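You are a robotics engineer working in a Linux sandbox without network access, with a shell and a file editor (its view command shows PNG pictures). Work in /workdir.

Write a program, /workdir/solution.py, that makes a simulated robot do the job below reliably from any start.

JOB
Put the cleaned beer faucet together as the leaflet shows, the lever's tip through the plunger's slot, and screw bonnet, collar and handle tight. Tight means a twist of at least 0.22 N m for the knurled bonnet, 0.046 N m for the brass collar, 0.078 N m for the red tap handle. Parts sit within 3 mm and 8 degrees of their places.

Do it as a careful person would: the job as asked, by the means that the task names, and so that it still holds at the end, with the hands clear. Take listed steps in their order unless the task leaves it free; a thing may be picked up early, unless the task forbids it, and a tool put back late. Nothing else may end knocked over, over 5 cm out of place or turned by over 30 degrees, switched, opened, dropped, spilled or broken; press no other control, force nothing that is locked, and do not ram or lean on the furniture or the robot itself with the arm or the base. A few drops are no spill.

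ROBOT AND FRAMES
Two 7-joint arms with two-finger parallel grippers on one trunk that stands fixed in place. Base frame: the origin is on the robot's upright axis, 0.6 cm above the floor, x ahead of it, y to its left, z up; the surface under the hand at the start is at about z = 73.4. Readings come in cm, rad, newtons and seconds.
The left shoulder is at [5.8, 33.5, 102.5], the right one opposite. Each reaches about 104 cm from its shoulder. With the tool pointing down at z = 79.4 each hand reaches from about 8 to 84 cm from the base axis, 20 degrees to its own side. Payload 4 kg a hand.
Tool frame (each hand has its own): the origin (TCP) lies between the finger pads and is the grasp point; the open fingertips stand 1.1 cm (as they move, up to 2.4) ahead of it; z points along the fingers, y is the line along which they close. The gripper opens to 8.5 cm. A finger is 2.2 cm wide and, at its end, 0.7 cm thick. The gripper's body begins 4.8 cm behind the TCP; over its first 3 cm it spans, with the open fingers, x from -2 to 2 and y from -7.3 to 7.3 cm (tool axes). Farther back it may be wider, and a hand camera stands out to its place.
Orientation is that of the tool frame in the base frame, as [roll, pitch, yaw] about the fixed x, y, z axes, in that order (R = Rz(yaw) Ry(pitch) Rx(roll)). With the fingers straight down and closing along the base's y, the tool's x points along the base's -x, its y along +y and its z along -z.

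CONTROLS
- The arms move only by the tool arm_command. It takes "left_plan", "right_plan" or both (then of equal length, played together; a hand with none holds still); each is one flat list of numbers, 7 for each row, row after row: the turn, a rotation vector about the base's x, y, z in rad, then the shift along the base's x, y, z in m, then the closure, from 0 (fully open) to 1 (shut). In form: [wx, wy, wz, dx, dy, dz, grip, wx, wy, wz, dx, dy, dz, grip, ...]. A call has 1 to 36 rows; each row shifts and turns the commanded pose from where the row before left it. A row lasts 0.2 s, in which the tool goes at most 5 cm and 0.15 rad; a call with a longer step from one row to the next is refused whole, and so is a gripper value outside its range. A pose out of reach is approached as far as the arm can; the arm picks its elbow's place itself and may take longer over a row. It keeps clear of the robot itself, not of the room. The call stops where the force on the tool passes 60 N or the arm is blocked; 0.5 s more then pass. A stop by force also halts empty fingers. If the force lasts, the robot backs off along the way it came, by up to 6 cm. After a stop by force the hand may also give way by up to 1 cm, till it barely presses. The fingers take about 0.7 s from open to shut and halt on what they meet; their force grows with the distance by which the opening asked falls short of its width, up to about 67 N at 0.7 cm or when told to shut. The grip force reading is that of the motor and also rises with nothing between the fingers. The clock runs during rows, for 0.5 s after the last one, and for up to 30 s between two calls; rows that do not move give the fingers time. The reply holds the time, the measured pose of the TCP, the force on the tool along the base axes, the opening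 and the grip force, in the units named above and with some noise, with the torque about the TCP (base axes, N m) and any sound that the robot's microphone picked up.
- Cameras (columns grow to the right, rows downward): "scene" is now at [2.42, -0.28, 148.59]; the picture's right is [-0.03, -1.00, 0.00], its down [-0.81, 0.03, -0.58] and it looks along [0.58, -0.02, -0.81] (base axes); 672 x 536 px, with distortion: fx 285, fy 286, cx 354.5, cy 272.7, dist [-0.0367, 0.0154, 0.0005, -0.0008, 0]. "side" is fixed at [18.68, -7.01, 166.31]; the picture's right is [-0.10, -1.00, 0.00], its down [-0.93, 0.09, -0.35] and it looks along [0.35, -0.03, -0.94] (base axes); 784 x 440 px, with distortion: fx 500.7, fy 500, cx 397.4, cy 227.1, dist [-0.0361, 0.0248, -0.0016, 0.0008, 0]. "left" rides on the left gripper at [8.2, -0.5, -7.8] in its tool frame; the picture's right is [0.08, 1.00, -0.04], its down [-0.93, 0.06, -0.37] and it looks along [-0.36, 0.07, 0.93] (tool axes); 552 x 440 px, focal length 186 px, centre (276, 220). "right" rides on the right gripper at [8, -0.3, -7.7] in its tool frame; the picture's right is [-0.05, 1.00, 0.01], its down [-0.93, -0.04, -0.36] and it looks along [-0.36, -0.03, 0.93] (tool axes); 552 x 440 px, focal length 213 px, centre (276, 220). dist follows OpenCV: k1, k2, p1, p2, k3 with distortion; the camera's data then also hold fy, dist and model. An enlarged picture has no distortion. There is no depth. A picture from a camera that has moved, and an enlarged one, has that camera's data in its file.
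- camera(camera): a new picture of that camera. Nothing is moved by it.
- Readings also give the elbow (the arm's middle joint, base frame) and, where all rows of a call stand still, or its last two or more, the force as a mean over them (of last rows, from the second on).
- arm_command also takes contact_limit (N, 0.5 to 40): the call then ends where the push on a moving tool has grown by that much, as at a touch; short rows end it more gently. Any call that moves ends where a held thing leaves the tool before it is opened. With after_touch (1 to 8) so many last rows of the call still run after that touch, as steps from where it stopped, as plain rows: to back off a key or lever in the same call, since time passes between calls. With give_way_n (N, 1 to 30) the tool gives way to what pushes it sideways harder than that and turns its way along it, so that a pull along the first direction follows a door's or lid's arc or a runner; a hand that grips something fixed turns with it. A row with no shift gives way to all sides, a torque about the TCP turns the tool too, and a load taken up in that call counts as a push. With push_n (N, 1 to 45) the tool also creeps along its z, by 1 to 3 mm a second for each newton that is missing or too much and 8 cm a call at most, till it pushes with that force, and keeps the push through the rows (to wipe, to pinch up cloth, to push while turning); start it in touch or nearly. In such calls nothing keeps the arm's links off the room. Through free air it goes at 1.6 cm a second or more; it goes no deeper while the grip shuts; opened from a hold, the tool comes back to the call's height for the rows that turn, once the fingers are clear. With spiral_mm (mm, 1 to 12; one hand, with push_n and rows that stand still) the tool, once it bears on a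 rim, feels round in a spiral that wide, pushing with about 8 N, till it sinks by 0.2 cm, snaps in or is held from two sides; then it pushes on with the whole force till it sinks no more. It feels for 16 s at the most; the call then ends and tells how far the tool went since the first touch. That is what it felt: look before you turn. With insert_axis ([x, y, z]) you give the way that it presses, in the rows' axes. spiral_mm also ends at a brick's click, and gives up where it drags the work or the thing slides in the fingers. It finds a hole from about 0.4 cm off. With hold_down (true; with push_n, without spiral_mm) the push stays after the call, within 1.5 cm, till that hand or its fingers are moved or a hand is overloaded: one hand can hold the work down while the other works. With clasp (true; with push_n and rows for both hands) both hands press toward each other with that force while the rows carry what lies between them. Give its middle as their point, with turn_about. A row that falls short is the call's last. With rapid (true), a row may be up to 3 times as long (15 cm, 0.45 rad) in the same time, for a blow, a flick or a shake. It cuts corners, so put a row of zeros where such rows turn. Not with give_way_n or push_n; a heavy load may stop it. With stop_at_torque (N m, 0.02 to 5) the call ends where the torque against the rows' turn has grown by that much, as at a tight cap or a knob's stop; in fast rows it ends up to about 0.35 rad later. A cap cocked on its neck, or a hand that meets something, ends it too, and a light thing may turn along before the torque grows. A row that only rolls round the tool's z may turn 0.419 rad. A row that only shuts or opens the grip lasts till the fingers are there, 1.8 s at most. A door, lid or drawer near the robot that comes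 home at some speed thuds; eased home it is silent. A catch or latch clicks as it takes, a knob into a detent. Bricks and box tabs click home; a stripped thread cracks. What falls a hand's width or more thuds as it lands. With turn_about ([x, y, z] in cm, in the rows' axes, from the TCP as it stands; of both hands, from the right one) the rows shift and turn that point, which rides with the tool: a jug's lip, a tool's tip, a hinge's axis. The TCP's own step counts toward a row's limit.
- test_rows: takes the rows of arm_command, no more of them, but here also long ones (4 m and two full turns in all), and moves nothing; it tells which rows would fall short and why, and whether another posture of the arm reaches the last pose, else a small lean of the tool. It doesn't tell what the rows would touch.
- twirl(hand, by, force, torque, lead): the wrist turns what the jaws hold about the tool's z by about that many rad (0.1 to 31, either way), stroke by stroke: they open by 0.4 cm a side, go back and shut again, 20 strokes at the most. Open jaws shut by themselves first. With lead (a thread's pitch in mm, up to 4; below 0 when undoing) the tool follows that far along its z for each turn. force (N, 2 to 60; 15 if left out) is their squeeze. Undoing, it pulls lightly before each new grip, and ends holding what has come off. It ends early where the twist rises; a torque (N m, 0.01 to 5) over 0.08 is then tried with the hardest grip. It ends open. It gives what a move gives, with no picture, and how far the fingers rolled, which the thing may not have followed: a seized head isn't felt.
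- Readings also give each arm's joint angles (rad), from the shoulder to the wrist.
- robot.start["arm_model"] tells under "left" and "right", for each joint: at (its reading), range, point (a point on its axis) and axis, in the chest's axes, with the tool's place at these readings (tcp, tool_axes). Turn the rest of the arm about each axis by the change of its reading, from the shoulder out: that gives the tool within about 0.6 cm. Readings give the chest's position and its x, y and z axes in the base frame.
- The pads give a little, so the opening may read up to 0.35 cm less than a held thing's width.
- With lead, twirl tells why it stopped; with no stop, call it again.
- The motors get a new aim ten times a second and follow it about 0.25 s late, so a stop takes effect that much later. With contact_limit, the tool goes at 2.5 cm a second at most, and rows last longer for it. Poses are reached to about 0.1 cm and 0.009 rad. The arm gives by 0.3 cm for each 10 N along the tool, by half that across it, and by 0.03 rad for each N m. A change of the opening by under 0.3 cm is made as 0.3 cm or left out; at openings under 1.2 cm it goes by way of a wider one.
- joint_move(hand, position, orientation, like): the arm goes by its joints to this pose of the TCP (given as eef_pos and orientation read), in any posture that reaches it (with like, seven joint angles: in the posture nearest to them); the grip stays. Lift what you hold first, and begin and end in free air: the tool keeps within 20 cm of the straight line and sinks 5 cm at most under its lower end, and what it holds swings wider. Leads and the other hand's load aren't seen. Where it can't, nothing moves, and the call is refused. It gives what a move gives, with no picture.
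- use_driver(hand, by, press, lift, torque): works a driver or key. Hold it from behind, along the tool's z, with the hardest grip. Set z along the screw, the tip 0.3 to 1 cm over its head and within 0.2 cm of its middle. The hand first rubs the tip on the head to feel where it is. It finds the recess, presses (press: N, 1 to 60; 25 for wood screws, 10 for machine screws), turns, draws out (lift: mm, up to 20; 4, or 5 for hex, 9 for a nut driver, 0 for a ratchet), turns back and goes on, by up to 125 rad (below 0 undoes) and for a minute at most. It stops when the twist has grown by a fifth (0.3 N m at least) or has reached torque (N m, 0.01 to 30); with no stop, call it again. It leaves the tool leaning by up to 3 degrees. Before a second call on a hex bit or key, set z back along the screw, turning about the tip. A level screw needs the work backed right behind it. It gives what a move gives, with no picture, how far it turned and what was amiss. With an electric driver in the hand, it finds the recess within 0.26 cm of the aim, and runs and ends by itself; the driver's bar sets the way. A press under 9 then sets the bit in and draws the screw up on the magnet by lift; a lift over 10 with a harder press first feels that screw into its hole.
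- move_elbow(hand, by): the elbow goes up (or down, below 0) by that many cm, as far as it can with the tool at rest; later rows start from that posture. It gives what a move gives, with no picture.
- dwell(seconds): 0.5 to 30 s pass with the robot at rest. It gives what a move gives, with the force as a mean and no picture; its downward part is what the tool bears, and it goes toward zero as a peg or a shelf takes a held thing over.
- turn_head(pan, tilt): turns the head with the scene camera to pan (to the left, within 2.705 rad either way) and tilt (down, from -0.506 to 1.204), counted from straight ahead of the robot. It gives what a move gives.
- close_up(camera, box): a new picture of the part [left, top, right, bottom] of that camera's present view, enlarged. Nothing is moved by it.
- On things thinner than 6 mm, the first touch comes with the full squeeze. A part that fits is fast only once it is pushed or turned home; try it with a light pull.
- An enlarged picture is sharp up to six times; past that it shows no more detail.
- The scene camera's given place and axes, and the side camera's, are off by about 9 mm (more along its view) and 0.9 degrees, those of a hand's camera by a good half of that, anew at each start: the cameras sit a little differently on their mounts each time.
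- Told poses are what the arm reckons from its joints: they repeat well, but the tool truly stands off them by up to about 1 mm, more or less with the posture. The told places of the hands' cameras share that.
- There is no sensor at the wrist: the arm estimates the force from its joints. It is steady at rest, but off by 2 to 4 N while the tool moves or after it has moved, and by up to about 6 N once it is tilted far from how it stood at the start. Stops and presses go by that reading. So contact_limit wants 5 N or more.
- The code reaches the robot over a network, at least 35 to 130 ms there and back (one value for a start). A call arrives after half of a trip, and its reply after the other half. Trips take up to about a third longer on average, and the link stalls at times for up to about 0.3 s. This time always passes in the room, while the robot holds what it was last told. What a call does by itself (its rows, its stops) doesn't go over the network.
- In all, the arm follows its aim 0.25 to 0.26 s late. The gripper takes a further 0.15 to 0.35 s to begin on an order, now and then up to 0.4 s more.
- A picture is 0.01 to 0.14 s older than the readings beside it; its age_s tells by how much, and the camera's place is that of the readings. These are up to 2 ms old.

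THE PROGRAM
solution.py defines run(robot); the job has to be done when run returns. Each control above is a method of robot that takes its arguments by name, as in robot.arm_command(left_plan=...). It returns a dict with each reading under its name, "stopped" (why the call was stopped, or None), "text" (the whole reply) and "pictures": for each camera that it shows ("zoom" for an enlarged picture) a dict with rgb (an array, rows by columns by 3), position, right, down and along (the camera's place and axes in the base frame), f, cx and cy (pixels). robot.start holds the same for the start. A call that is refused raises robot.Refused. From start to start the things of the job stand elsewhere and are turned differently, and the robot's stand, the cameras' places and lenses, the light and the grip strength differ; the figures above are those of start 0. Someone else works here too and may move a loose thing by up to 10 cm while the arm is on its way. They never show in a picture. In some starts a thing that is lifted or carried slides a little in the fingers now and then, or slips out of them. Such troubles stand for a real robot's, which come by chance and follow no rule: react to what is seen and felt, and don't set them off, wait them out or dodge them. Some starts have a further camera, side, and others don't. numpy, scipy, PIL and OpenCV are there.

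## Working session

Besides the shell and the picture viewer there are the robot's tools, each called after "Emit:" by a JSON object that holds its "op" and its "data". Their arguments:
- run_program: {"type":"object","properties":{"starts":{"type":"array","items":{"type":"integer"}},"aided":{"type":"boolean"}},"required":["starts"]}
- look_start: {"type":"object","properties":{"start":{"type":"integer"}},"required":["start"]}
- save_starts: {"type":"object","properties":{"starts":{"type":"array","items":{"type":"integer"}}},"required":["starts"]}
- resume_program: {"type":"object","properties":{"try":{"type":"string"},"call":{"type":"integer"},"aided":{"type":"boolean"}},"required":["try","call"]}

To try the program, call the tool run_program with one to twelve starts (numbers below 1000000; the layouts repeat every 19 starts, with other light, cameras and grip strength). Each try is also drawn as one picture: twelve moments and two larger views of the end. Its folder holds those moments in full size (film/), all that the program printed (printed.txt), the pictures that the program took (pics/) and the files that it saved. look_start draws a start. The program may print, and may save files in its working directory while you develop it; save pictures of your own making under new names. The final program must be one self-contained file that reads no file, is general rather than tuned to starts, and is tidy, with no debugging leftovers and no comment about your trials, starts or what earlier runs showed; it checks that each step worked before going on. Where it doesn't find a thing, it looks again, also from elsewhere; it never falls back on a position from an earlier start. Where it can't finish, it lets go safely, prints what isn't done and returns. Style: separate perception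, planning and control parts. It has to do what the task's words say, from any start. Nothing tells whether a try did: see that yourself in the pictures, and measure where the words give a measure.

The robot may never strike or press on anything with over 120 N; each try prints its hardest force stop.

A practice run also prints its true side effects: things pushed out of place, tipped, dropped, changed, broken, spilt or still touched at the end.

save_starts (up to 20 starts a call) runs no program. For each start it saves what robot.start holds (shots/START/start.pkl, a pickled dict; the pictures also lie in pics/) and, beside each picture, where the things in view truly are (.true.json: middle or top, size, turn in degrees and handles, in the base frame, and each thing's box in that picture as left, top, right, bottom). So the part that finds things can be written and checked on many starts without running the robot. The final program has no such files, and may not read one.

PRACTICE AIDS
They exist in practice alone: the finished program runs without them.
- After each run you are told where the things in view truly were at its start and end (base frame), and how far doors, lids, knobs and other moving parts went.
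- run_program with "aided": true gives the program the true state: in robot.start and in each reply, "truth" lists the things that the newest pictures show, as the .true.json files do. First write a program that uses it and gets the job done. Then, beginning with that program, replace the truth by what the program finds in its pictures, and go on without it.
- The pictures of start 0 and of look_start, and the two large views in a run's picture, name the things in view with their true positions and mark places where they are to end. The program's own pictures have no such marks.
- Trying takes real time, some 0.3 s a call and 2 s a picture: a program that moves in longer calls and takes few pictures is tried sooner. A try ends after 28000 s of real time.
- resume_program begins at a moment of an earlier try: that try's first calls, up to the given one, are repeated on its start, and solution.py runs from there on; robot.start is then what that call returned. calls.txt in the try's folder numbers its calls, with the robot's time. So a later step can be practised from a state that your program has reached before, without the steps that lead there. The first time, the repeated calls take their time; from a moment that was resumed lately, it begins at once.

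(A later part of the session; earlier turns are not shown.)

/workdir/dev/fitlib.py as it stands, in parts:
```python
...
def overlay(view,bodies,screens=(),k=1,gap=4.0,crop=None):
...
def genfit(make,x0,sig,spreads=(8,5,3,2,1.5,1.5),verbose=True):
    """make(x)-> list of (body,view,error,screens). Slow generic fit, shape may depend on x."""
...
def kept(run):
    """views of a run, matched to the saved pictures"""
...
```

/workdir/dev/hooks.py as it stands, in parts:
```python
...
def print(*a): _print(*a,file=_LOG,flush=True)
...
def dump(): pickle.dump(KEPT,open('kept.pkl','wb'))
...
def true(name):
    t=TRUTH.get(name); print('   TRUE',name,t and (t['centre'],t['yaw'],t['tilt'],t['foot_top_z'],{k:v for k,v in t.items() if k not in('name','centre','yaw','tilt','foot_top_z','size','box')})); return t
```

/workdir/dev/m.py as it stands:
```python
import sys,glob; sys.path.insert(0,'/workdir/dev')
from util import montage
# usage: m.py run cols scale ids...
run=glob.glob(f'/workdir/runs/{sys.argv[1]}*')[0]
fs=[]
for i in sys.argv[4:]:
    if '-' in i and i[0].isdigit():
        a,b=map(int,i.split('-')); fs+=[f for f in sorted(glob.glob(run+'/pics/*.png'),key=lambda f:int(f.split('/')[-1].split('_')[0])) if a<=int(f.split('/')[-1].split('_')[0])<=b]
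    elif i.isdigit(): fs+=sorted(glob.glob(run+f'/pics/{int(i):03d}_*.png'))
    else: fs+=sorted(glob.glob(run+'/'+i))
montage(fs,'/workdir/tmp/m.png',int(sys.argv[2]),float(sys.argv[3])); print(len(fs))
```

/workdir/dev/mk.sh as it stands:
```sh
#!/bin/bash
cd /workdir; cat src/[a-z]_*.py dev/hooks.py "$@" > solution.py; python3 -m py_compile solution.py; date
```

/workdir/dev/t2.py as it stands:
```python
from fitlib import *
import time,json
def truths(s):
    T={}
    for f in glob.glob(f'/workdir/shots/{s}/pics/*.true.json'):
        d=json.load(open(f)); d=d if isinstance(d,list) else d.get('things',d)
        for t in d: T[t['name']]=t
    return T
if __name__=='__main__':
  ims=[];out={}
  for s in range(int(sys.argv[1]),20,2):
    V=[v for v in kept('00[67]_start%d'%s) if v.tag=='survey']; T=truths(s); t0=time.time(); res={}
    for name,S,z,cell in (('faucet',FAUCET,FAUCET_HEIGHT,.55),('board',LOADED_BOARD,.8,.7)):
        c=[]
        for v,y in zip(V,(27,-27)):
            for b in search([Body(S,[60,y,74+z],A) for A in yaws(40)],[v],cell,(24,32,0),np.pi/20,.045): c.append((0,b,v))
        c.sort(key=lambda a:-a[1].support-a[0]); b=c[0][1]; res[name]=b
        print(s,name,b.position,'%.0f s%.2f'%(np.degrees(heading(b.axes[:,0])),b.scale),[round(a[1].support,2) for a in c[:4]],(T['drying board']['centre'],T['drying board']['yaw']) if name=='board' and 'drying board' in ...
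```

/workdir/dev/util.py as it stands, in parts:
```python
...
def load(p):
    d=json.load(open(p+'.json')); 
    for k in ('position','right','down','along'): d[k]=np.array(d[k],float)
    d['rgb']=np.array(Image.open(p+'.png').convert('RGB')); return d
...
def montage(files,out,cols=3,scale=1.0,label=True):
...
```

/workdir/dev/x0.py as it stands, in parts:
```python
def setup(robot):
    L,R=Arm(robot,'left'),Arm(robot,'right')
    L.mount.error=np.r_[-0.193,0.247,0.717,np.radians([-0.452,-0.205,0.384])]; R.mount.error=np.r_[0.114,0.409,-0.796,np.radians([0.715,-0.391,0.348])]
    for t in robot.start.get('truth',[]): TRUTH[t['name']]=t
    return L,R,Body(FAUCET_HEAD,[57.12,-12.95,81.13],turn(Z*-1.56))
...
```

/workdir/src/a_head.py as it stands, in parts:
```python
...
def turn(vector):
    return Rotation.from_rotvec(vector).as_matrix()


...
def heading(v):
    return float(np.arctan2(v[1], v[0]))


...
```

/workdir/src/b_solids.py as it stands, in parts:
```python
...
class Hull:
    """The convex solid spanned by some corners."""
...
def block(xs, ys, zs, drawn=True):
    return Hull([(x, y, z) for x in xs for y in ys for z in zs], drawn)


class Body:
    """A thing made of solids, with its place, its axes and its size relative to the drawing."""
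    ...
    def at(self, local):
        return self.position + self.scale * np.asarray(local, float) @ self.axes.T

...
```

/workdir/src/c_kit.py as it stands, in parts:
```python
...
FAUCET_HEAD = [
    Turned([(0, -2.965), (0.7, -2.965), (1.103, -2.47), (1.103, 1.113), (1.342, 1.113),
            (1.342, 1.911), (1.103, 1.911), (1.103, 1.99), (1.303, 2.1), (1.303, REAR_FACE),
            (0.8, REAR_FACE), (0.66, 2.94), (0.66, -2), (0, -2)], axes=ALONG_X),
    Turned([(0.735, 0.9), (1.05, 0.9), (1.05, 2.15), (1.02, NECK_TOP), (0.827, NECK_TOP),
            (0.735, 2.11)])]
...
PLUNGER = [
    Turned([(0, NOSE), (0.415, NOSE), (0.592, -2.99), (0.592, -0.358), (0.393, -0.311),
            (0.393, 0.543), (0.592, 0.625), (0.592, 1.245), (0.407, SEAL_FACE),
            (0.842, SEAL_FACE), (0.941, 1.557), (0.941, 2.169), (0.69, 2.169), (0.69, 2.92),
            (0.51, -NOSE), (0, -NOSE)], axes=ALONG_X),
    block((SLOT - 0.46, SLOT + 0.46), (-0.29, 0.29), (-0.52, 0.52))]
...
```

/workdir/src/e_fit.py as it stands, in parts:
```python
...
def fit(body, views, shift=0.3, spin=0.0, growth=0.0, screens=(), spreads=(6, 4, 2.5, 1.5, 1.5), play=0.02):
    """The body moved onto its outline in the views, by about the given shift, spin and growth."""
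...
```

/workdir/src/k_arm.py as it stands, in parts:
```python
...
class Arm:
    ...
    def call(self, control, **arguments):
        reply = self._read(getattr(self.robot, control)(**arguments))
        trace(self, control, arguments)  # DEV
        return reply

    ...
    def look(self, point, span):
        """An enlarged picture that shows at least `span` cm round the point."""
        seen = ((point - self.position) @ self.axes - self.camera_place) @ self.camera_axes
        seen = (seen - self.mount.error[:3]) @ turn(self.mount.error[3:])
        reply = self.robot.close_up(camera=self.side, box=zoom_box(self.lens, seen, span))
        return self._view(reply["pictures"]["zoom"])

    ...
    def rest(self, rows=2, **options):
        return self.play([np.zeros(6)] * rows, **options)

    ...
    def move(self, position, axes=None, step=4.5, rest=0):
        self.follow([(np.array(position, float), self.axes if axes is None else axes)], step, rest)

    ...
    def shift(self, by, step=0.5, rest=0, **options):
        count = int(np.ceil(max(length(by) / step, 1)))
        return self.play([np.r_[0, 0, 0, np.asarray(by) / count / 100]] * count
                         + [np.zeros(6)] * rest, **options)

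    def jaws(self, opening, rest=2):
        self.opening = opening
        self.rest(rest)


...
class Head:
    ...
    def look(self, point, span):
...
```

```bash
cd /workdir; cat dev/e5.py dev/e6.py dev/e7.py dev/e8.py dev/e9.py; python3 - <<'E'
import pickle
d=pickle.load(open('shots/0/start.pkl','rb'))
print(d.keys()); print(d['arm_model']['left'])
E
```

```text
def run(robot):
  try:
    L,R,F=setup(robot); L.move([35,40,104],DOWN)
    tag('plunger'); P=Body(PLUNGER,[59.73,-33.69,75.81],turn(Z*np.radians(-103)))
    A=pointing_down(heading(P.axes[:,0])); R.opening=4.0
    R.move(P.at([2.2,0,6]),A,rest=2); v=R.look(P.position,3.3); P=show('plunger',fit(P,[v],[.3,.3,.05],[.01,.01,.05],spreads=(12,8,5,3,2,1.5)))
    A=pointing_down(heading(P.axes[:,0]))
    go(R,P.at([2.75,0,1.4]),A); R.look(P.position,3.3); R.jaws(1.0,5); v=R.look(P.position,3.3); true('valve plunger')
    H=show('held',fit(in_tool(R,P),[v.from_tool()],.15,.05))
    R.move(R.position+Z*6,rest=1); v=R.look(in_base(R,H).position,3.3); H=show('held',fit(H,[v.from_tool()],.15,.05))
    tag('insert'); p,A=pose_for(H,F.at([REAR_FACE-NOSE+6,0,0]),F.axes); R.move(p,A,rest=2); v1=R.look(F.at([1,0,0]),3.5)
    p,A=pose_for(H,F.at([REAR_FACE-NOSE+1,0,0]),F.axes); R.move(p,A,rest=2); v2=R.look(F.at([1,0,0]),3.5)
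    show('f1',fit(F,[v1],.2,[0,0,.02])); show('f2',fit(F,[v2],.2,[0,0,.02])); F=show('faucet',fit(F,[v1,v2],.2,[0,0,.02]))
    v=R.look(in_base(R,H).position,3.3); H=show('held',fit(H,[v.from_tool()],.15,.05))
    go(R,*pose_for(H,F.at([REAR_FACE-NOSE+.3,0,0]),F.axes)); R.rest(); R.look(F.at([3,0,0]),2); true('valve plunger')
    for d in (.8,.8,1,1,.7,.4,.3,.2,.2):
        r=R.shift(-F.axes[:,0]*d,step=.15,rest=2,contact_limit=12); print('   at',F.local(in_base(R,H).position))
        if r['stopped']: break
    v=R.look(F.at([2,0,0]),3); R.rest(); true('valve plunger')
    R.jaws(4,4); R.look(F.at([2,0,0]),3); R.move(R.position+Z*6+F.axes[:,0]*4,rest=1); R.look(F.position,3); R.rest(); true('valve plunger')
  finally: dump()
def run(robot):
  try:
    L,R,F=setup(robot); R.move([40,-40,104],DOWN)
    tag('lever'); B=Body(LEVER,[53.94,7.2,74.34],turn(Z*np.radians(-69)))
    A=pointing_down(np.radians(111)); L.opening=3.0
    L.move(B.at([0,0,13]),A,rest=2)
    tag('tiny')
    for k in range(14): L.play([np.r_[0,0,0,.0002,0,0]])
    for k in range(8): L.play([np.r_[0,0,0,-.0002,0,0]])
    for k in range(3): L.rest(1)
    for k in range(8): L.play([np.r_[.002,0,0,0,0,0]])
    for k in range(6): L.play([np.r_[0,0,0,.0002,0,0]],contact_limit=20)
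    tag('lever')
    v=L.look(B.at([0,0,4]),3.3); B=show('lever',fit(B,[v],[.3,.3,.05],spreads=(12,8,5,3,2,1.5)))
    L.move(B.at([0,0,6.2]),A,rest=1); L.jaws(.5,4); L.move(L.position+Z*10,rest=1); true('ball lever')
    H=Body(LEVER,[0,0,6.2],DOWN); v=L.look(in_base(L,H).at([0,0,3]),2.2); H=show('held',fit(H,[v.from_tool()],.15,[.05,.05,.2]))
    L.look(in_base(L,H).at([0,0,1]),1.2)
    FA=F.axes@turn(Z*np.pi)
    L.move(*pose_for(H,F.at([0,0,NECK_TOP+3]),FA),rest=1); v1=L.look(F.at([0,0,1]),3.3); show('f1',fit(F,[v1],.2,[0,0,.02],screens=[in_base(L,H)]))
    L.move(*pose_for(H,F.at([-4,0,NECK_TOP+.6]),FA),rest=1); v2=L.look(F.at([0,0,1]),3.3); show('f2',fit(F,[v2],.2,[0,0,.02],screens=[in_base(L,H)]))
    F=show('faucet',fit(F,[v1,v2],.2,[0,0,.02]))
    L.move(*pose_for(H,F.at([0,0,NECK_TOP+.3]),FA),rest=2); L.look(F.at([0,0,2]),2.5)
    for d in (1,.6,.4,.4,.4,.3,.2,.2,.2):
        r=L.shift(-Z*d,step=.15,rest=2,contact_limit=8); print('   at',F.local(in_base(L,H).position))
        if r['stopped'] or L.force[2]>6: break
    L.look(F.at([0,0,2]),2.5); L.rest(); true('ball lever'); true('valve plunger')
    L.jaws(3,4); L.look(F.at([0,0,3]),3); L.move(L.position+Z*6,rest=1); L.look(F.at([0,0,3]),3); L.rest(); true('ball lever'); true('valve plunger')
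  finally: dump()
def run(robot):
  try:
    L,R,F=setup(robot); F=Body(FAUCET_HEAD,[57.05,-12.82,81.11],turn(Z*-1.556))
    for name,S,foot,ds in (('black ball washer',BLACK_WASHER,[48.7,5.2,75.15],(.6,.6,1.6,.5,.2,.2,.2)),('blue friction washer',BLUE_WASHER,[46.7,10.2,75.15],(.6,.6,1.3,.3,.2,.2,.2))):
        H=pick(L,name,S,foot,1.94,1.88,-.15)
        F=over(L,H,F,6.1,1.58); lower(L,H,F,ds); true(name); L.look(F.at([0,0,3]),2.5); L.jaws(3,3); L.move(L.position+Z*6,rest=1); L.look(F.at([0,0,3]),2.5); L.rest(); true(name); true('ball lever')
    name='knurled bonnet'; H=pick(L,name,BONNET,[46.1,14.1,74.15],1.6,2.96,.6)
    F=over(L,H,F,6.1,1.58); lower(L,H,F,(1.8,.6,.6,.5,.3,.2,.2,.2,.2,.2,.2)); L.look(F.at([0,0,3]),2.5); L.rest(); true(name)
  finally: dump()
def run(robot):
  try:
    L,R,F=setup(robot); F=Body(FAUCET_HEAD,[57.05,-12.82,81.11],turn(Z*-1.556)); L.opening=2.61; name='knurled bonnet'
    L.shift(Z*.4,rest=2)
    for k in range(7):
        r=L.call('twirl',hand='left',by=3.0,force=15,torque=.3,lead=1.5); print({k:v for k,v in r.items() if not k.startswith(('left','right','truth','text','chest'))}); L.look(F.at([0,0,3]),2.5); L.call('dwell',seconds=.5); true(name); true('ball lever')
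  finally: dump()
def run(robot):
  try:
    L,R,F=setup(robot); F=Body(FAUCET_HEAD,[57.05,-12.82,81.11],turn(Z*-1.556))
    name='brass collar'; H=pick(L,name,COLLAR,[50.3,13.5,74.15],2.2,1.88,.2)
    F=over(L,H,F,6.1,1.58); lower(L,H,F,(.3,.2,.2,.2,.2,.2,.2,.2)); L.look(F.at([0,0,5]),2.5); L.rest(); true(name)
    for k in range(3):
        r=L.call('twirl',hand='left',by=31.0,force=15,torque=.075,lead=1.5); L.look(F.at([0,0,4]),2.5); L.call('dwell',seconds=.5); true(name); true('ball lever'); true('valve plunger')
        if r['stopped']: break
    L.opening=L.width; L.move(L.position+Z*6); L.look(F.at([0,0,4]),2.5)
    name='red tap handle'; H=pick(L,name,HANDLE,[49.7,18.8,74.15],1.58,2.46,5.0)
    F=over(L,H,F,6.1,1.58); lower(L,H,F,(.3,.2,.2,.2,.2,.2,.2,.2)); L.look(F.at([0,0,5]),2.5); L.rest(); true(name)
    for k in range(3):
        r=L.call('twirl',hand='left',by=31.0,force=15,torque=.12,lead=1.5); L.look(F.at([0,0,5]),3); L.call('dwell',seconds=.5); true(name); true('brass collar'); true('ball lever'); true('valve plunger')
        if r['stopped']: break
  finally: dump()
dict_keys(['stopped', 'text', 't', 'left_eef_pos', 'left_orientation', 'left_force', 'left_moment', 'left_width', 'left_gripper_force', 'left_joint angles', 'left_elbow', 'right_eef_pos', 'right_orientation', 'right_force', 'right_moment', 'right_width', 'right_gripper_force', 'right_joint angles', 'right_elbow', 'chest position', 'chest axes', 'head pan, tilt', 'pictures', 'arm_model'])
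{'at': [-0.35081, 0.36565, -1.06483, 1.49924, 0.31992, 1.46293, 2.4213], 'range': [[-3.05433, 3.05433], [-2.19911, 2.19911], [-3.05433, 3.05433], [0.03491, 2.53073], [-3.05433, 3.05433], [-2.04204, 2.04204], [-3.05433, 3.05433]], 'point': [[6.0, 33.0, -12.84], [5.82, 33.5, 0.0], [12.66, 36.69, 19.65], [19.34, 38.8, 39.49], [34.54, 24.67, 37.48], [42.45, 17.72, 36.36], [42.46, 17.69, 19.61]], 'axis': [[0.0, 0.0, -1.0], [-0.3436, 0.9391, 0.0], [0.3357, 0.1228, 0.9339], [0.6006, 0.7358, -0.3127], [0.7477, -0.6555, -0.1061], [0.6592, 0.752, 0.0], [0.0013, -0.001, -1.0]], 'slides': [False, False, False, False, False, False, False], 'tcp': [42.48, 17.67, 5.41], 'tool_axes': [[-1.0, -0.0005, -0.0013], [-0.0005, 1.0, -0.001], [0.0013, -0.001, -1.0]]}
```

```bash
cd /workdir/dev; export OMP_NUM_THREADS=1; (python3 t2.py 0 > ../tmp/s0.txt & python3 t2.py 1 > ../tmp/s1.txt; wait); cat ../tmp/s0.txt ../tmp/s1.txt | grep faucet | sort -n
```

```text
0 faucet [ 55.506 -12.444  81.79 ] -89 s1.00 [0.85, 0.58, 0.38, 0.35]  6.3s
1 faucet [64.587 -3.209 81.79 ] -81 s0.95 [0.85, 0.6, 0.4, 0.36]  6.1s
2 faucet [58.992 -4.882 81.79 ] -98 s0.99 [0.86, 0.6, 0.36, 0.32]  5.8s
3 faucet [ 58.319 -28.11   81.79 ] -102 s1.03 [0.82, 0.57, 0.36, 0.31]  5.8s
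4 faucet [63.056 -2.595 81.79 ] -95 s1.07 [0.84, 0.57, 0.52, 0.46]  5.7s
5 faucet [57.865 -6.423 81.79 ] -95 s0.95 [0.85, 0.64, 0.36, 0.34]  5.7s
6 faucet [63.494 -9.21  81.79 ] -87 s1.06 [0.8, 0.54, 0.38, 0.38]  6.3s
7 faucet [57.796 -0.854 81.79 ] -95 s0.95 [0.84, 0.8, 0.59, 0.59]  5.9s
8 faucet [65.77  12.628 81.79 ] -84 s1.05 [0.84, 0.63, 0.45, 0.35]  5.7s
9 faucet [62.93  -3.995 81.79 ] -97 s1.06 [0.61, 0.38, 0.36, 0.35]  6.0s
10 faucet [58.675 -1.828 81.79 ] -93 s0.96 [0.72, 0.45, 0.45, 0.43]  5.8s
11 faucet [ 66.094 -13.195  81.79 ] -105 s1.06 [0.84, 0.58, 0.36, 0.33]  5.7s
12 faucet [63.459 -4.718 81.79 ] -99 s0.93 [0.84, 0.61, 0.38, 0.27]  5.9s
13 faucet [56.082 -3.838 81.79 ] -81 s1.06 [0.81, 0.51, 0.39, 0.35]  5.9s
14 faucet [ 55.955 -23.644  81.79 ] -104 s1.04 [0.69, 0.54, 0.34, 0.27]  5.9s
15 faucet [ 65.742 -14.091  81.79 ] -92 s1.00 [0.81, 0.57, 0.42, 0.36]  5.8s
16 faucet [ 58.336 -21.893  81.79 ] -103 s1.00 [0.83, 0.55, 0.41, 0.32]  6.1s
17 faucet [54.411 -5.436 81.79 ] -84 s1.01 [0.86, 0.59, 0.41, 0.37]  6.0s
18 faucet [62.312  7.217 81.79 ] -80 s0.95 [0.78, 0.58, 0.35, 0.33]  5.9s
19 faucet [ 57.397 -13.292  81.79 ] -89 s1.00 [0.84, 0.58, 0.36, 0.31]  6.0s
```

```bash
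cd /workdir/dev; export OMP_NUM_THREADS=1; python3 - <<'E'
from fitlib import *
ims=[]
for s in (8,11,3,13):
    K=kept('00[67]_start%d'%s)
    ims+=[v.rgb for v in K if v.tag in('survey','leaflet')]
montage(ims,'../tmp/m.png',3,.8)
E
```

```text
(no output)
```

View /workdir/tmp/m.png

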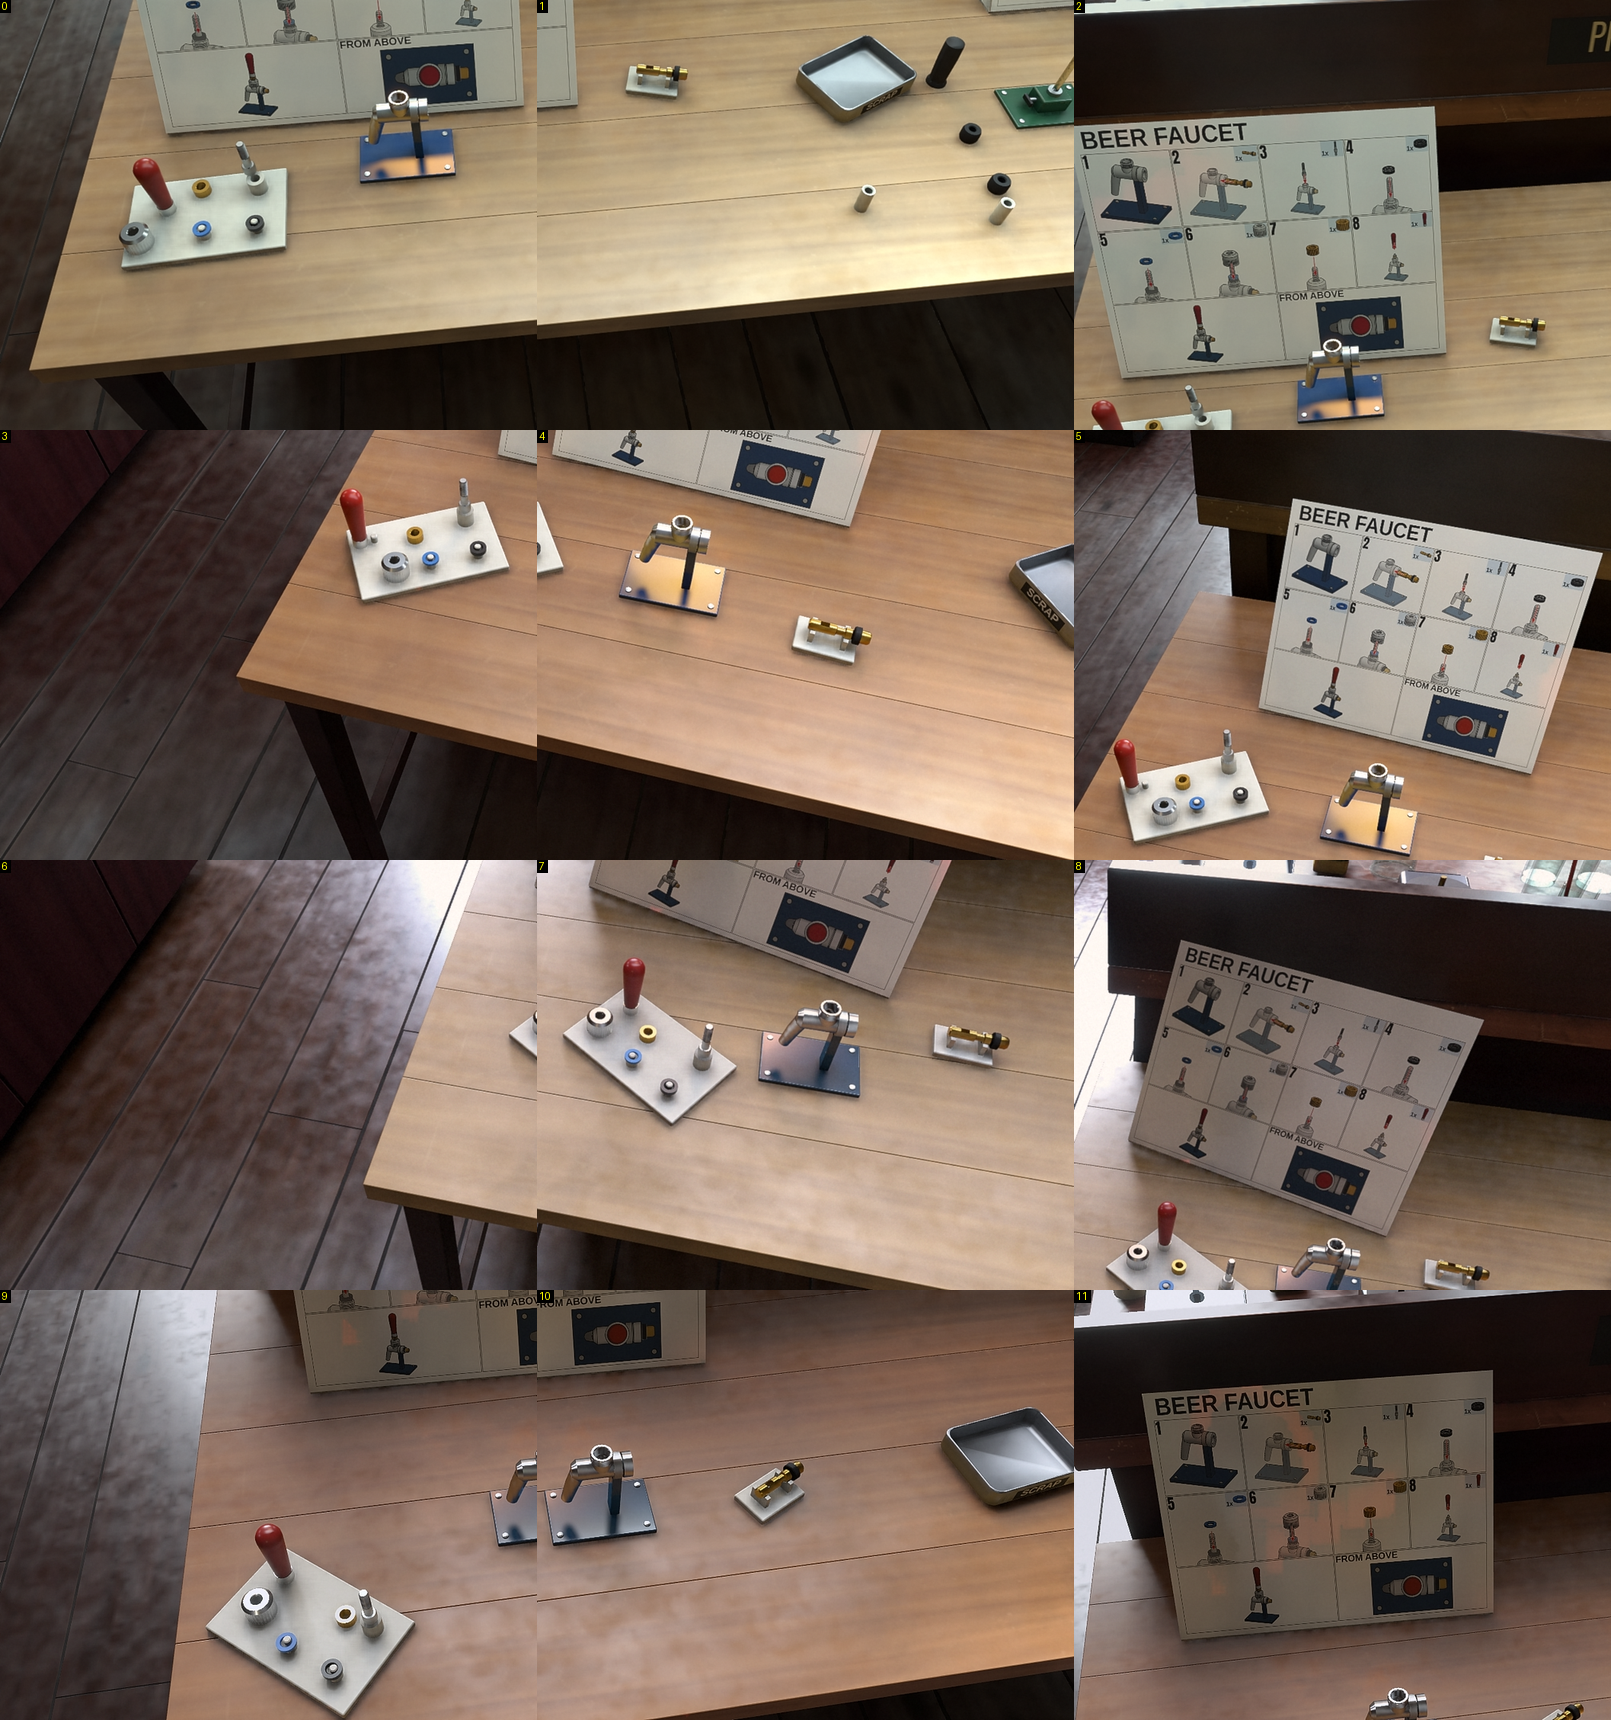

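```bash
cd /workdir; sed -n '262,280p' runs/013_start0/calls.txt | cut -c1-160; grep -n "red tap" -A45 runs/013_start0/log.txt | cut -c1-220 | head -60; cat > dev/e11.py <<'E'
def run(robot):
  try:
    L,R,F=setup(robot); F=Body(FAUCET_HEAD,[57.05,-12.82,81.11],turn(Z*-1.556)); name='red tap handle'
    L.opening=2.11; L.rest(2); true(name); p=L.position.copy(); A=L.axes.copy()
    L.jaws(4,4); L.look(F.at([0,0,7]),4); L.rest(); true(name); true('ball lever')
    L.move(p+Z*4-A[:,0]*3,rest=2); L.look(F.at([0,0,7]),4); L.call('dwell',seconds=4); true(name); true('ball lever')
    L.move(p+Z*4); L.move(p,rest=2); L.jaws(2.11,4); L.look(F.at([0,0,7]),4); L.rest(); true(name)
    L.shift(Z*1.5,step=.15,rest=2,contact_limit=10); L.look(F.at([0,0,7]),4); L.rest(); true(name)
  finally: dump()
E
dev/mk.sh dev/x0.py dev/e11.py
```

```text
262 526.7 s arm_command
263 527.6 s arm_command
264 527.7 s close_up
265 529.1 s arm_command
266 530.4 s arm_command
267 531.8 s arm_command
268 533.1 s arm_command
269 534.5 s arm_command
270 534.6 s close_up
271 535.5 s arm_command
272 597.7 s twirl
273 597.8 s close_up
274 598.8 s dwell
275 651.1 s twirl
276 651.1 s close_up
277 652.2 s dwell
47:## red tap handle
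48-  [514.0] l  n1 d[0.   0.   1.36]  p[ 57.08 -12.9   95.06] lean[-0.014 -0.003] yaw1.140 f[ 0.2 -0.4  0.8] mz0.03 w3.43 g0.1 
49-  [516.3] l  n8 d[-7.38 31.7  -0.06]  p[49.64 18.8  94.95] lean[ 0.002 -0.005] yaw1.580 f[ 1.3 -0.7  0.5] mz0.06 w3.43 g0.0 
50-  [517.6] l  n4 d[ 0.06  0.   -9.44]  p[49.74 18.74 85.47] lean[-0.002  0.004] yaw1.577 f[-0.5 -0.6  1.3] mz0.06 w3.43 g0.1 
51:  FIT red tap handle [49.692 18.775 74.152] rot [0. 0. 0.] ax [1. 0. 0.] [0. 0. 1.] s1.000 sup0.67
52-  [519.0] l  n3 d[-0.05  0.03 -3.95]  p[49.73 18.85 81.54] lean[-0.002  0.004] yaw1.583 f[ 0.7 -0.6  0.3] mz0.08 w3.43 g0.0 
53-  [520.8] l  n4 d[0. 0. 0.]  p[49.73 18.85 81.56] lean[-0.     0.004] yaw1.585 f[ 0.2 -1.2  0. ] mz0.05 w2.45 g17.8 
54-  [521.7] l  n2 d[0. 0. 2.]  p[49.74 18.83 83.58] lean[-0.002  0.003] yaw1.585 f[ 0.  -2.5 -1.3] mz-0.07 w2.45 g18.4 
55-  [523.1] l  n4 d[ 0.    0.   12.78]  p[49.7  18.78 96.36] lean[-0.002  0.003] yaw1.585 f[ 0.2  0.1 -1.8] mz-0.20 w2.45 g17.7 
56:   TRUE red tap handle ([49.7, 18.8, 93.0], 97.0, 0, [88.9, 97.0], {})
57-  FIT held [ 0.064 -0.04   7.396] rot [-2.232  2.201  0.001] ax [ 0.014 -1.    -0.005] [ 0.005  0.005 -1.   ] s1.000 sup0.62
58-  [525.4] l  n8 d[  7.33 -28.52   0.14]  p[57.02 -9.73 96.42] lean[0.003 0.006] yaw1.578 f[-0.8  1.2  0.8] mz0.11 w2.45 g18.7 
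59-  FIT faucet [ 57.066 -12.826  81.121] rot [ 0.     0.    -1.554] ax [ 0.016 -1.     0.   ] [0. 0. 1.] s1.000 sup0.40
60-  FIT stem [ 57.065 -12.826  80.611] rot [ 0.005  0.002 -0.   ] ax [ 1.     0.    -0.002] [ 0.002 -0.005  1.   ] s1.000 sup0.35
61-   top [0.033 0.011 5.87 ]
62-  [526.7] l  n2 d[ 0.04 -3.   -1.3 ]  p[ 57.06 -12.67  95.1 ] lean[-0.011  0.001] yaw1.582 f[ 0.5 -1.7 -1.7] mz-0.09 w2.45 g17.8 
63-  [527.6] l  n2 d[ 0.   -0.06 -0.48]  p[ 57.12 -12.72  94.66] lean[-0.002  0.002] yaw1.582 f[ 0.4 -0.6 -0.9] mz-0.01 w2.45 g18.5 
64-  [529.1] l  n4 d[ 0.   0.  -0.3] {'contact_limit': 6} p[ 57.09 -12.74  94.38] lean[-0.002  0.002] yaw1.582 f[ 0.4 -1.1  0.9] mz0.02 w2.45 g17.9 
65-   at [-0.007  0.053  5.863]
66-  [530.4] l  n4 d[ 0.   0.  -0.2] {'contact_limit': 6} p[ 57.1  -12.76  94.18] lean[-0.003  0.004] yaw1.582 f[0.8 0.4 0.3] mz-0.07 w2.45 g18.1 
67-   at [0.02  0.048 5.663]
68-  [531.8] l  n4 d[ 0.   0.  -0.2] {'contact_limit': 6} p[ 57.07 -12.86  93.96] lean[-0.003  0.004] yaw1.580 f[ 1.  -4.6 -0.1] mz0.01 w2.45 g18.4 
69-   at [0.12  0.016 5.443]
70-  [533.1] l  n4 d[ 0.   0.  -0.2] {'contact_limit': 6} p[ 57.06 -12.86  93.96] lean[-0.005  0.004] yaw1.580 f[ 1.2 -4.7  3.1] mz-0.01 w2.45 g17.9 
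71-   at [0.134 0.006 5.443]
72-  [534.5] l  n4 d[ 0.   0.  -0.2] {'contact_limit': 6} p[ 57.06 -12.86  93.95] lean[-0.005  0.002] yaw1.580 f[ 0.9 -4.4  5.5] mz-0.01 w2.45 g17.9 
73-   at [0.134 0.021 5.433]
74-  [535.5] l  n2 d[0. 0. 0.]  p[ 57.06 -12.86  93.95] lean[-0.007  0.003] yaw1.580 f[ 0.8 -4.3  5.7] mz0.01 w2.45 g18.4 
75:   TRUE red tap handle ([57.1, -12.9, 90.6], 96.0, 0, [86.6, 94.6], {})
76-  [597.7] l twirl  {'by': 31.0, 'force': 15, 'torque': 0.12, 'lead': 1.5} p[ 57.12 -12.92  93.72] lean[0.001 0.004] yaw-0.341 f[ 0.2 -0.6  0.4] mz-0.09 w3.57 g0.1 fingers rolled: 14.486 | strokes: 6
77-  [598.8] l dwell  {'seconds': 0.5} p[ 57.12 -12.91  93.7 ] lean[0.001 0.004] yaw-0.341 f[ 0.3 -0.6  1.4] mz-0.09 w3.57 g0.1 
78:   TRUE red tap handle ([57.1, -12.9, 90.2], -14.0, 0, [86.2, 94.3], {})
79-   TRUE brass collar ([57.1, -12.9, 85.5], 101.0, 0, [85.0, 86.0], {})
80-   TRUE ball lever ([57.1, -12.9, 83.8], -97.0, 0, [80.6, 87.0], {})
81-   TRUE valve plunger ([57.1, -14.4, 81.0], -89.0, 1, [80.1, 82.0], {})
82-  [651.1] l twirl  {'by': 31.0, 'force': 15, 'torque': 0.12, 'lead': 1.5} p[ 57.05 -12.95  93.59] lean[ 0.003 -0.008] yaw1.234 f[0.  0.4 1. ] mz-0.04 w3.57 g0.2 fingers rolled: 8.762 | strokes: 5 | stopped: the twist 
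83-  [652.2] l dwell  {'seconds': 0.5} p[ 57.05 -12.95  93.59] lean[ 0.003 -0.008] yaw1.234 f[-0.   0.5  0.9] mz-0.03 w3.57 g0.0 
84:   TRUE red tap handle ([57.1, -12.9, 90.0], -163.0, 0, [86.0, 94.0], {})
85-   TRUE brass collar ([57.1, -12.9, 85.5], 101.0, 0, [85.0, 86.0], {})
86-   TRUE ball lever ([57.1, -12.9, 83.8], -97.0, 0, [80.6, 87.0], {})
87-   TRUE valve plunger ([57.1, -14.4, 81.0], -89.0, 1, [80.1, 82.0], {})
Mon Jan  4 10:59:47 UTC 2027
```

Emit:
{"op": "resume_program", "data": {"try": "013_start0", "call": 271, "aided": true}}

```text
start 0: the program ran to its end; ended at 556 s after 17 calls; force stops 0; side effects: faucet handle is still touched; picture: runs/017_start0/film.png
truly, at the start (base frame, cm): valve plunger middle [59.7, -33.6, 75.8], turned -103.0 degrees; ball lever middle [54.0, 7.2, 77.5], turned -69.0 degrees; black ball washer middle [48.8, 5.1, 75.4], turned -57.0 degrees; blue friction washer middle [46.8, 10.1, 75.3], turned -65.0 degrees; knurled bonnet middle [46.1, 14.1, 75.3], turned -115.0 degrees; brass collar middle [50.4, 13.4, 74.6], turned 43.0 degrees; red tap handle middle [49.7, 18.8, 78.2], turned 97.0 degrees; plunger rest middle [59.9, -32.7, 74.5], turned -103.0 degrees; drying board middle [49.4, 11.2, 74.7], turned -69.0 degrees; faucet leaflet middle [82.7, -1.8, 87.2], turned -78.0 degrees
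truly, at the end (base frame, cm): valve plunger middle [57.1, -14.4, 81.0], turned -89.0 degrees; ball lever middle [57.1, -12.9, 83.8], turned -97.0 degrees; knurled bonnet middle [57.1, -12.9, 83.5], turned 48.0 degrees; brass collar middle [57.1, -12.9, 85.5], turned 101.0 degrees; red tap handle middle [57.1, -12.9, 92.1], turned 96.0 degrees; plunger rest middle [59.9, -32.7, 74.5], turned -103.0 degrees; faucet leaflet middle [82.7, -1.8, 87.2], turned -78.0 degrees; drying board middle [49.3, 11.3, 74.7], turned -69.0 degrees; white spacer middle [48.6, -56.9, 75.2], turned -56.0 degrees; white spacer middle [48.2, -67.5, 75.2], turned -89.0 degrees; scrap tray middle [58.8, -63.7, 74.7], turned -56.0 degrees
```

```bash
cd /workdir; cut -c1-220 runs/017_start0/log.txt; python3 dev/m.py 017 4 .7 0-400
```

```text
  [536.6] l  n2 d[0. 0. 0.]  p[ 57.08 -12.85  93.96] lean[-0.007  0.002] yaw1.580 f[ 0.7 -4.2  5.6] mz0.00 w2.45 g18.0 
   TRUE red tap handle ([57.1, -12.9, 90.6], 96.0, 0, [86.6, 94.6], {})
  [539.0] l  n4 d[0. 0. 0.]  p[ 57.09 -12.86  93.98] lean[-0.007  0.002] yaw1.580 f[ 1.1 -1.8  1.3] mz0.04 w4.01 g0.1 
  [540.1] l  n2 d[0. 0. 0.]  p[ 57.09 -12.86  93.96] lean[-0.007  0.002] yaw1.580 f[ 1.3 -1.3  1.2] mz0.04 w4.01 g0.1 
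   TRUE red tap handle ([57.1, -12.9, 90.6], 96.0, 0, [86.6, 94.6], {})
   TRUE ball lever ([57.1, -12.9, 83.8], -97.0, 0, [80.6, 87.0], {})
  [541.4] l  n4 d[-0.04  3.01  3.98]  p[57.07 -9.73 97.54] lean[-0.005  0.006] yaw1.578 f[ 0.2 -1.   0.5] mz-0.07 w4.01 g0.0 
  [546.0] l dwell  {'seconds': 4} p[57.08 -9.74 97.52] lean[-0.005  0.004] yaw1.580 f[-0.3 -1.5  0.5] mz-0.07 w4.01 g0.1 
   TRUE red tap handle ([57.1, -12.9, 90.6], 96.0, 0, [86.6, 94.6], {})
   TRUE ball lever ([57.1, -12.9, 83.8], -97.0, 0, [80.6, 87.0], {})
  [547.2] l  n1 d[ 0.   -3.11  0.44]  p[ 56.99 -12.79  98.03] lean[-0.003  0.004] yaw1.578 f[1.5 0.1 0.6] mz-0.14 w4.01 g0.0 
  [548.6] l  n3 d[ 0.09 -0.06 -4.07]  p[ 57.09 -12.88  93.93] lean[-0.005  0.004] yaw1.578 f[ 0.7 -0.5 -0.6] mz-0.07 w4.01 g0.0 
  [550.8] l  n4 d[0. 0. 0.]  p[ 57.09 -12.88  93.92] lean[-0.003  0.004] yaw1.578 f[ 0.7 -0.1 -0.5] mz-0.07 w2.45 g18.8 
  [551.9] l  n2 d[0. 0. 0.]  p[ 57.09 -12.88  93.92] lean[-0.003  0.004] yaw1.578 f[ 0.6 -0.1 -0.6] mz-0.07 w2.45 g18.6 
   TRUE red tap handle ([57.1, -12.9, 90.6], 96.0, 0, [86.6, 94.6], {})
  [554.8] l  n12 d[0.  0.  1.5] {'contact_limit': 10} p[ 57.09 -12.89  95.44] lean[-0.003  0.004] yaw1.578 f[ 0.5  1.2 -1.3] mz-0.12 w2.45 g18.8 
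  [555.8] l  n2 d[0. 0. 0.]  p[ 57.09 -12.89  95.43] lean[-0.003  0.004] yaw1.578 f[ 0.5  1.3 -1.2] mz-0.12 w2.45 g18.8 
   TRUE red tap handle ([57.1, -12.9, 92.1], 96.0, 0, [88.1, 96.1], {})
6
```

View /workdir/tmp/m.png

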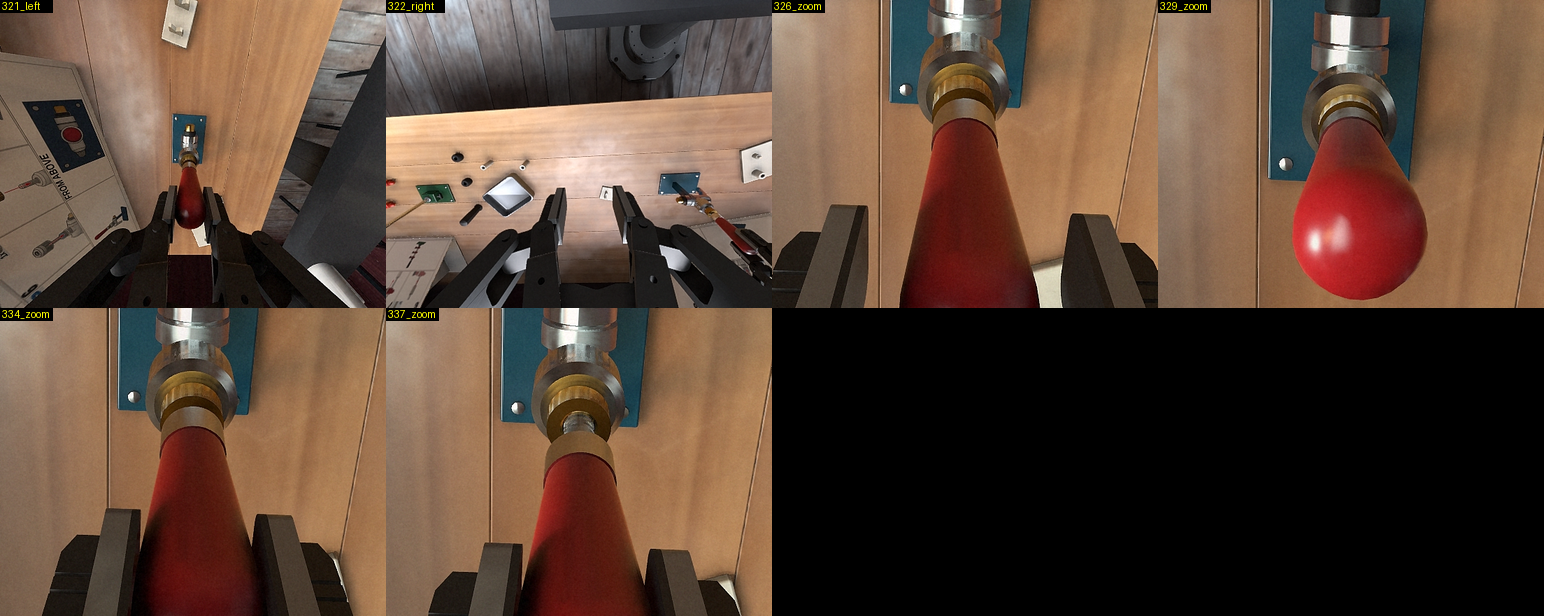

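```bash
cd /workdir/dev; export OMP_NUM_THREADS=1; grep -h "leaflet" ../layouts.txt; python3 - <<'E'
from fitlib import *
K=kept('008_start0')
V=[v for v in K if v.tag=='plunger']
K2=kept('010_start0')
print([(v.tag,v.side) for v in K2])
montage([v.rgb for v in V]+[v.rgb for v in K2 if v.tag=='lever'][1:4],'../tmp/m.png',4,.85)
E
```

```text
   faucet leaflet         [82.7, -1.8, 87.2] [43.7, 20.0, 27.6] -78.0 0 [73.3, 101.0] 
   faucet leaflet         [93.0, -5.6, 87.5] [41.2, 18.9, 26.0] -103.0 0 [74.4, 100.5] 
   faucet leaflet         [89.7, -20.0, 87.1] [40.6, 18.6, 25.7] -110.0 0 [74.3, 100.0] 
   faucet leaflet         [81.1, -17.5, 88.2] [44.5, 20.4, 28.1] -93.0 0 [74.1, 102.2] 
[('', 'left'), ('', 'right'), ('lever', 'left'), ('lever', 'left'), ('lever', 'left'), ('lever', 'left'), ('lever', 'left'), ('lever', 'left'), ('lever', 'left'), ('lever', 'left'), ('lever', 'left')]
```

View /workdir/tmp/m.png

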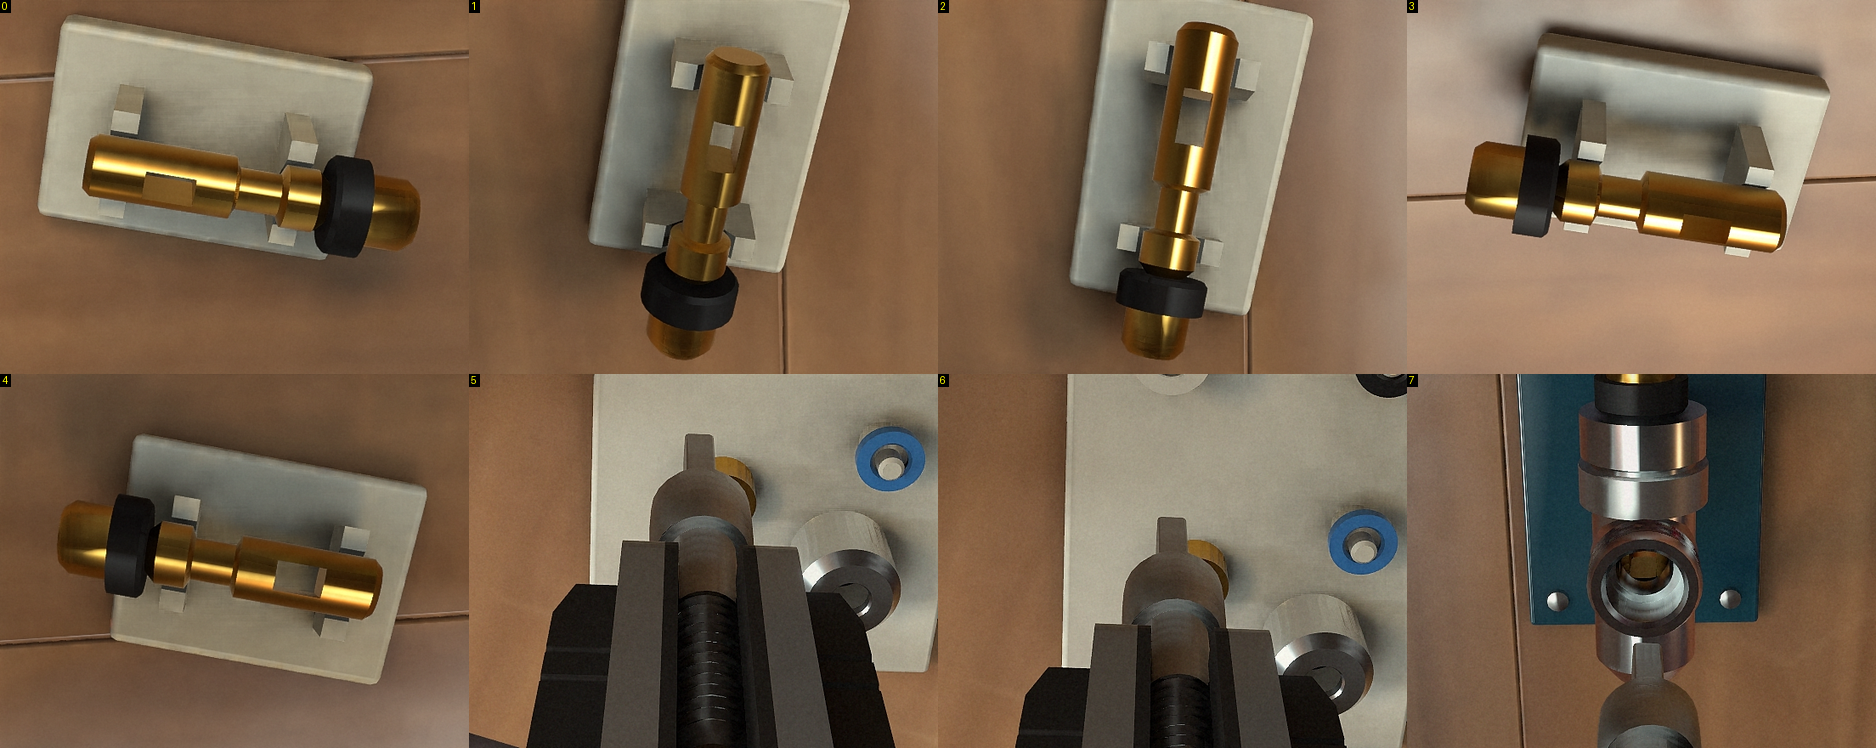

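```bash
cd /workdir/dev; export OMP_NUM_THREADS=1; cat > meas4.py <<'E'
from t2 import *
K=kept('008_start0')
V=[v for v in K if v.tag=='plunger']
P=fit(Body(PLUNGER,[59.73,-33.69,75.81],turn(Z*np.radians(-103))),V,.3,[.02,.02,.05],spreads=(12,8,5,3,2,1.5)); print(P.position,P.support,P.axes)
A=turn(Z*heading(P.axes[:,0]))
def rest(x): return [block((-x[2],x[2]),(-x[3],x[3]),(0,x[4]))]+[block((c-x[7],c+x[7]),(-x[8],x[8]),(x[4],x[9])) for c in (x[5],x[6])]
def make(x):
    B=Body(rest(x),np.r_[P.position[:2],73.35]+A@[x[0],x[1],0],A); return [(B,v,v.mount.error,[P]) for v in V]
x,s=genfit(make,[-.9,0,3.2,2.2,.6,-1.6,1.7,.25,1.15,2.3],[.2]*10); print(x,s)
ims=[overlay(v,[make(x)[0][0],P]) for v in V[:4]]
for s in (0,9,11,17):
    v=[v for v in kept('00[67]_start%d'%s) if v.tag=='leaflet'][0]; t=truths(s)['faucet leaflet']
    k=t['size'][0]/43.7; S=[Hull([(sx*21.85,y+d,z) for sx in(-1,1) for y,z in((-10,0),(4,27.55)) for d in (0,.3)])]
    B=Body(S,np.r_[t['centre'][:2],t['foot_top_z'][0]],turn(Z*np.radians(t['yaw'])),k)
    B2=fit(B,[v],[2,2,0],Z*.02,0,spreads=(20,12,8,5,3,2)); print(s,B.position,B2.position,B2.support)
    ims.append(overlay(v,[B2]))
montage(ims,'../tmp/m.png',4,.75)
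E
python3 meas4.py
```

```text
[ 59.742 -33.694  75.825] 0.6447120774624229 [[-0.224  0.975  0.003]
 [-0.975 -0.224 -0.002]
 [-0.001 -0.003  1.   ]]
8 n 1882 inl 0.424 rms 1.351
5 n 1804 inl 0.494 rms 0.993
3 n 1801 inl 0.508 rms 0.671
2 n 1798 inl 0.487 rms 0.443
1.5 n 1809 inl 0.498 rms 0.321
1.5 n 1809 inl 0.503 rms 0.317
[-0.965 -0.024  3.175  2.17   0.671 -1.585  1.826  0.253  1.085  2.345] [0.006 0.004 0.006 0.004 0.014 0.009 0.01  0.005 0.007 0.019]
0 [82.7 -1.8 73.3] [83.306 -1.307 73.3  ] 0.768893575432097
9 [93.  -5.6 74.4] [93.779 -5.739 74.4  ] 0.47408539444681197
11 [ 89.7 -20.   74.3] [ 91.093 -20.673  74.3  ] 0.7120279779509893
17 [ 81.1 -17.5  74.1] [ 81.183 -17.283  74.1  ] 0.827661914279662
```

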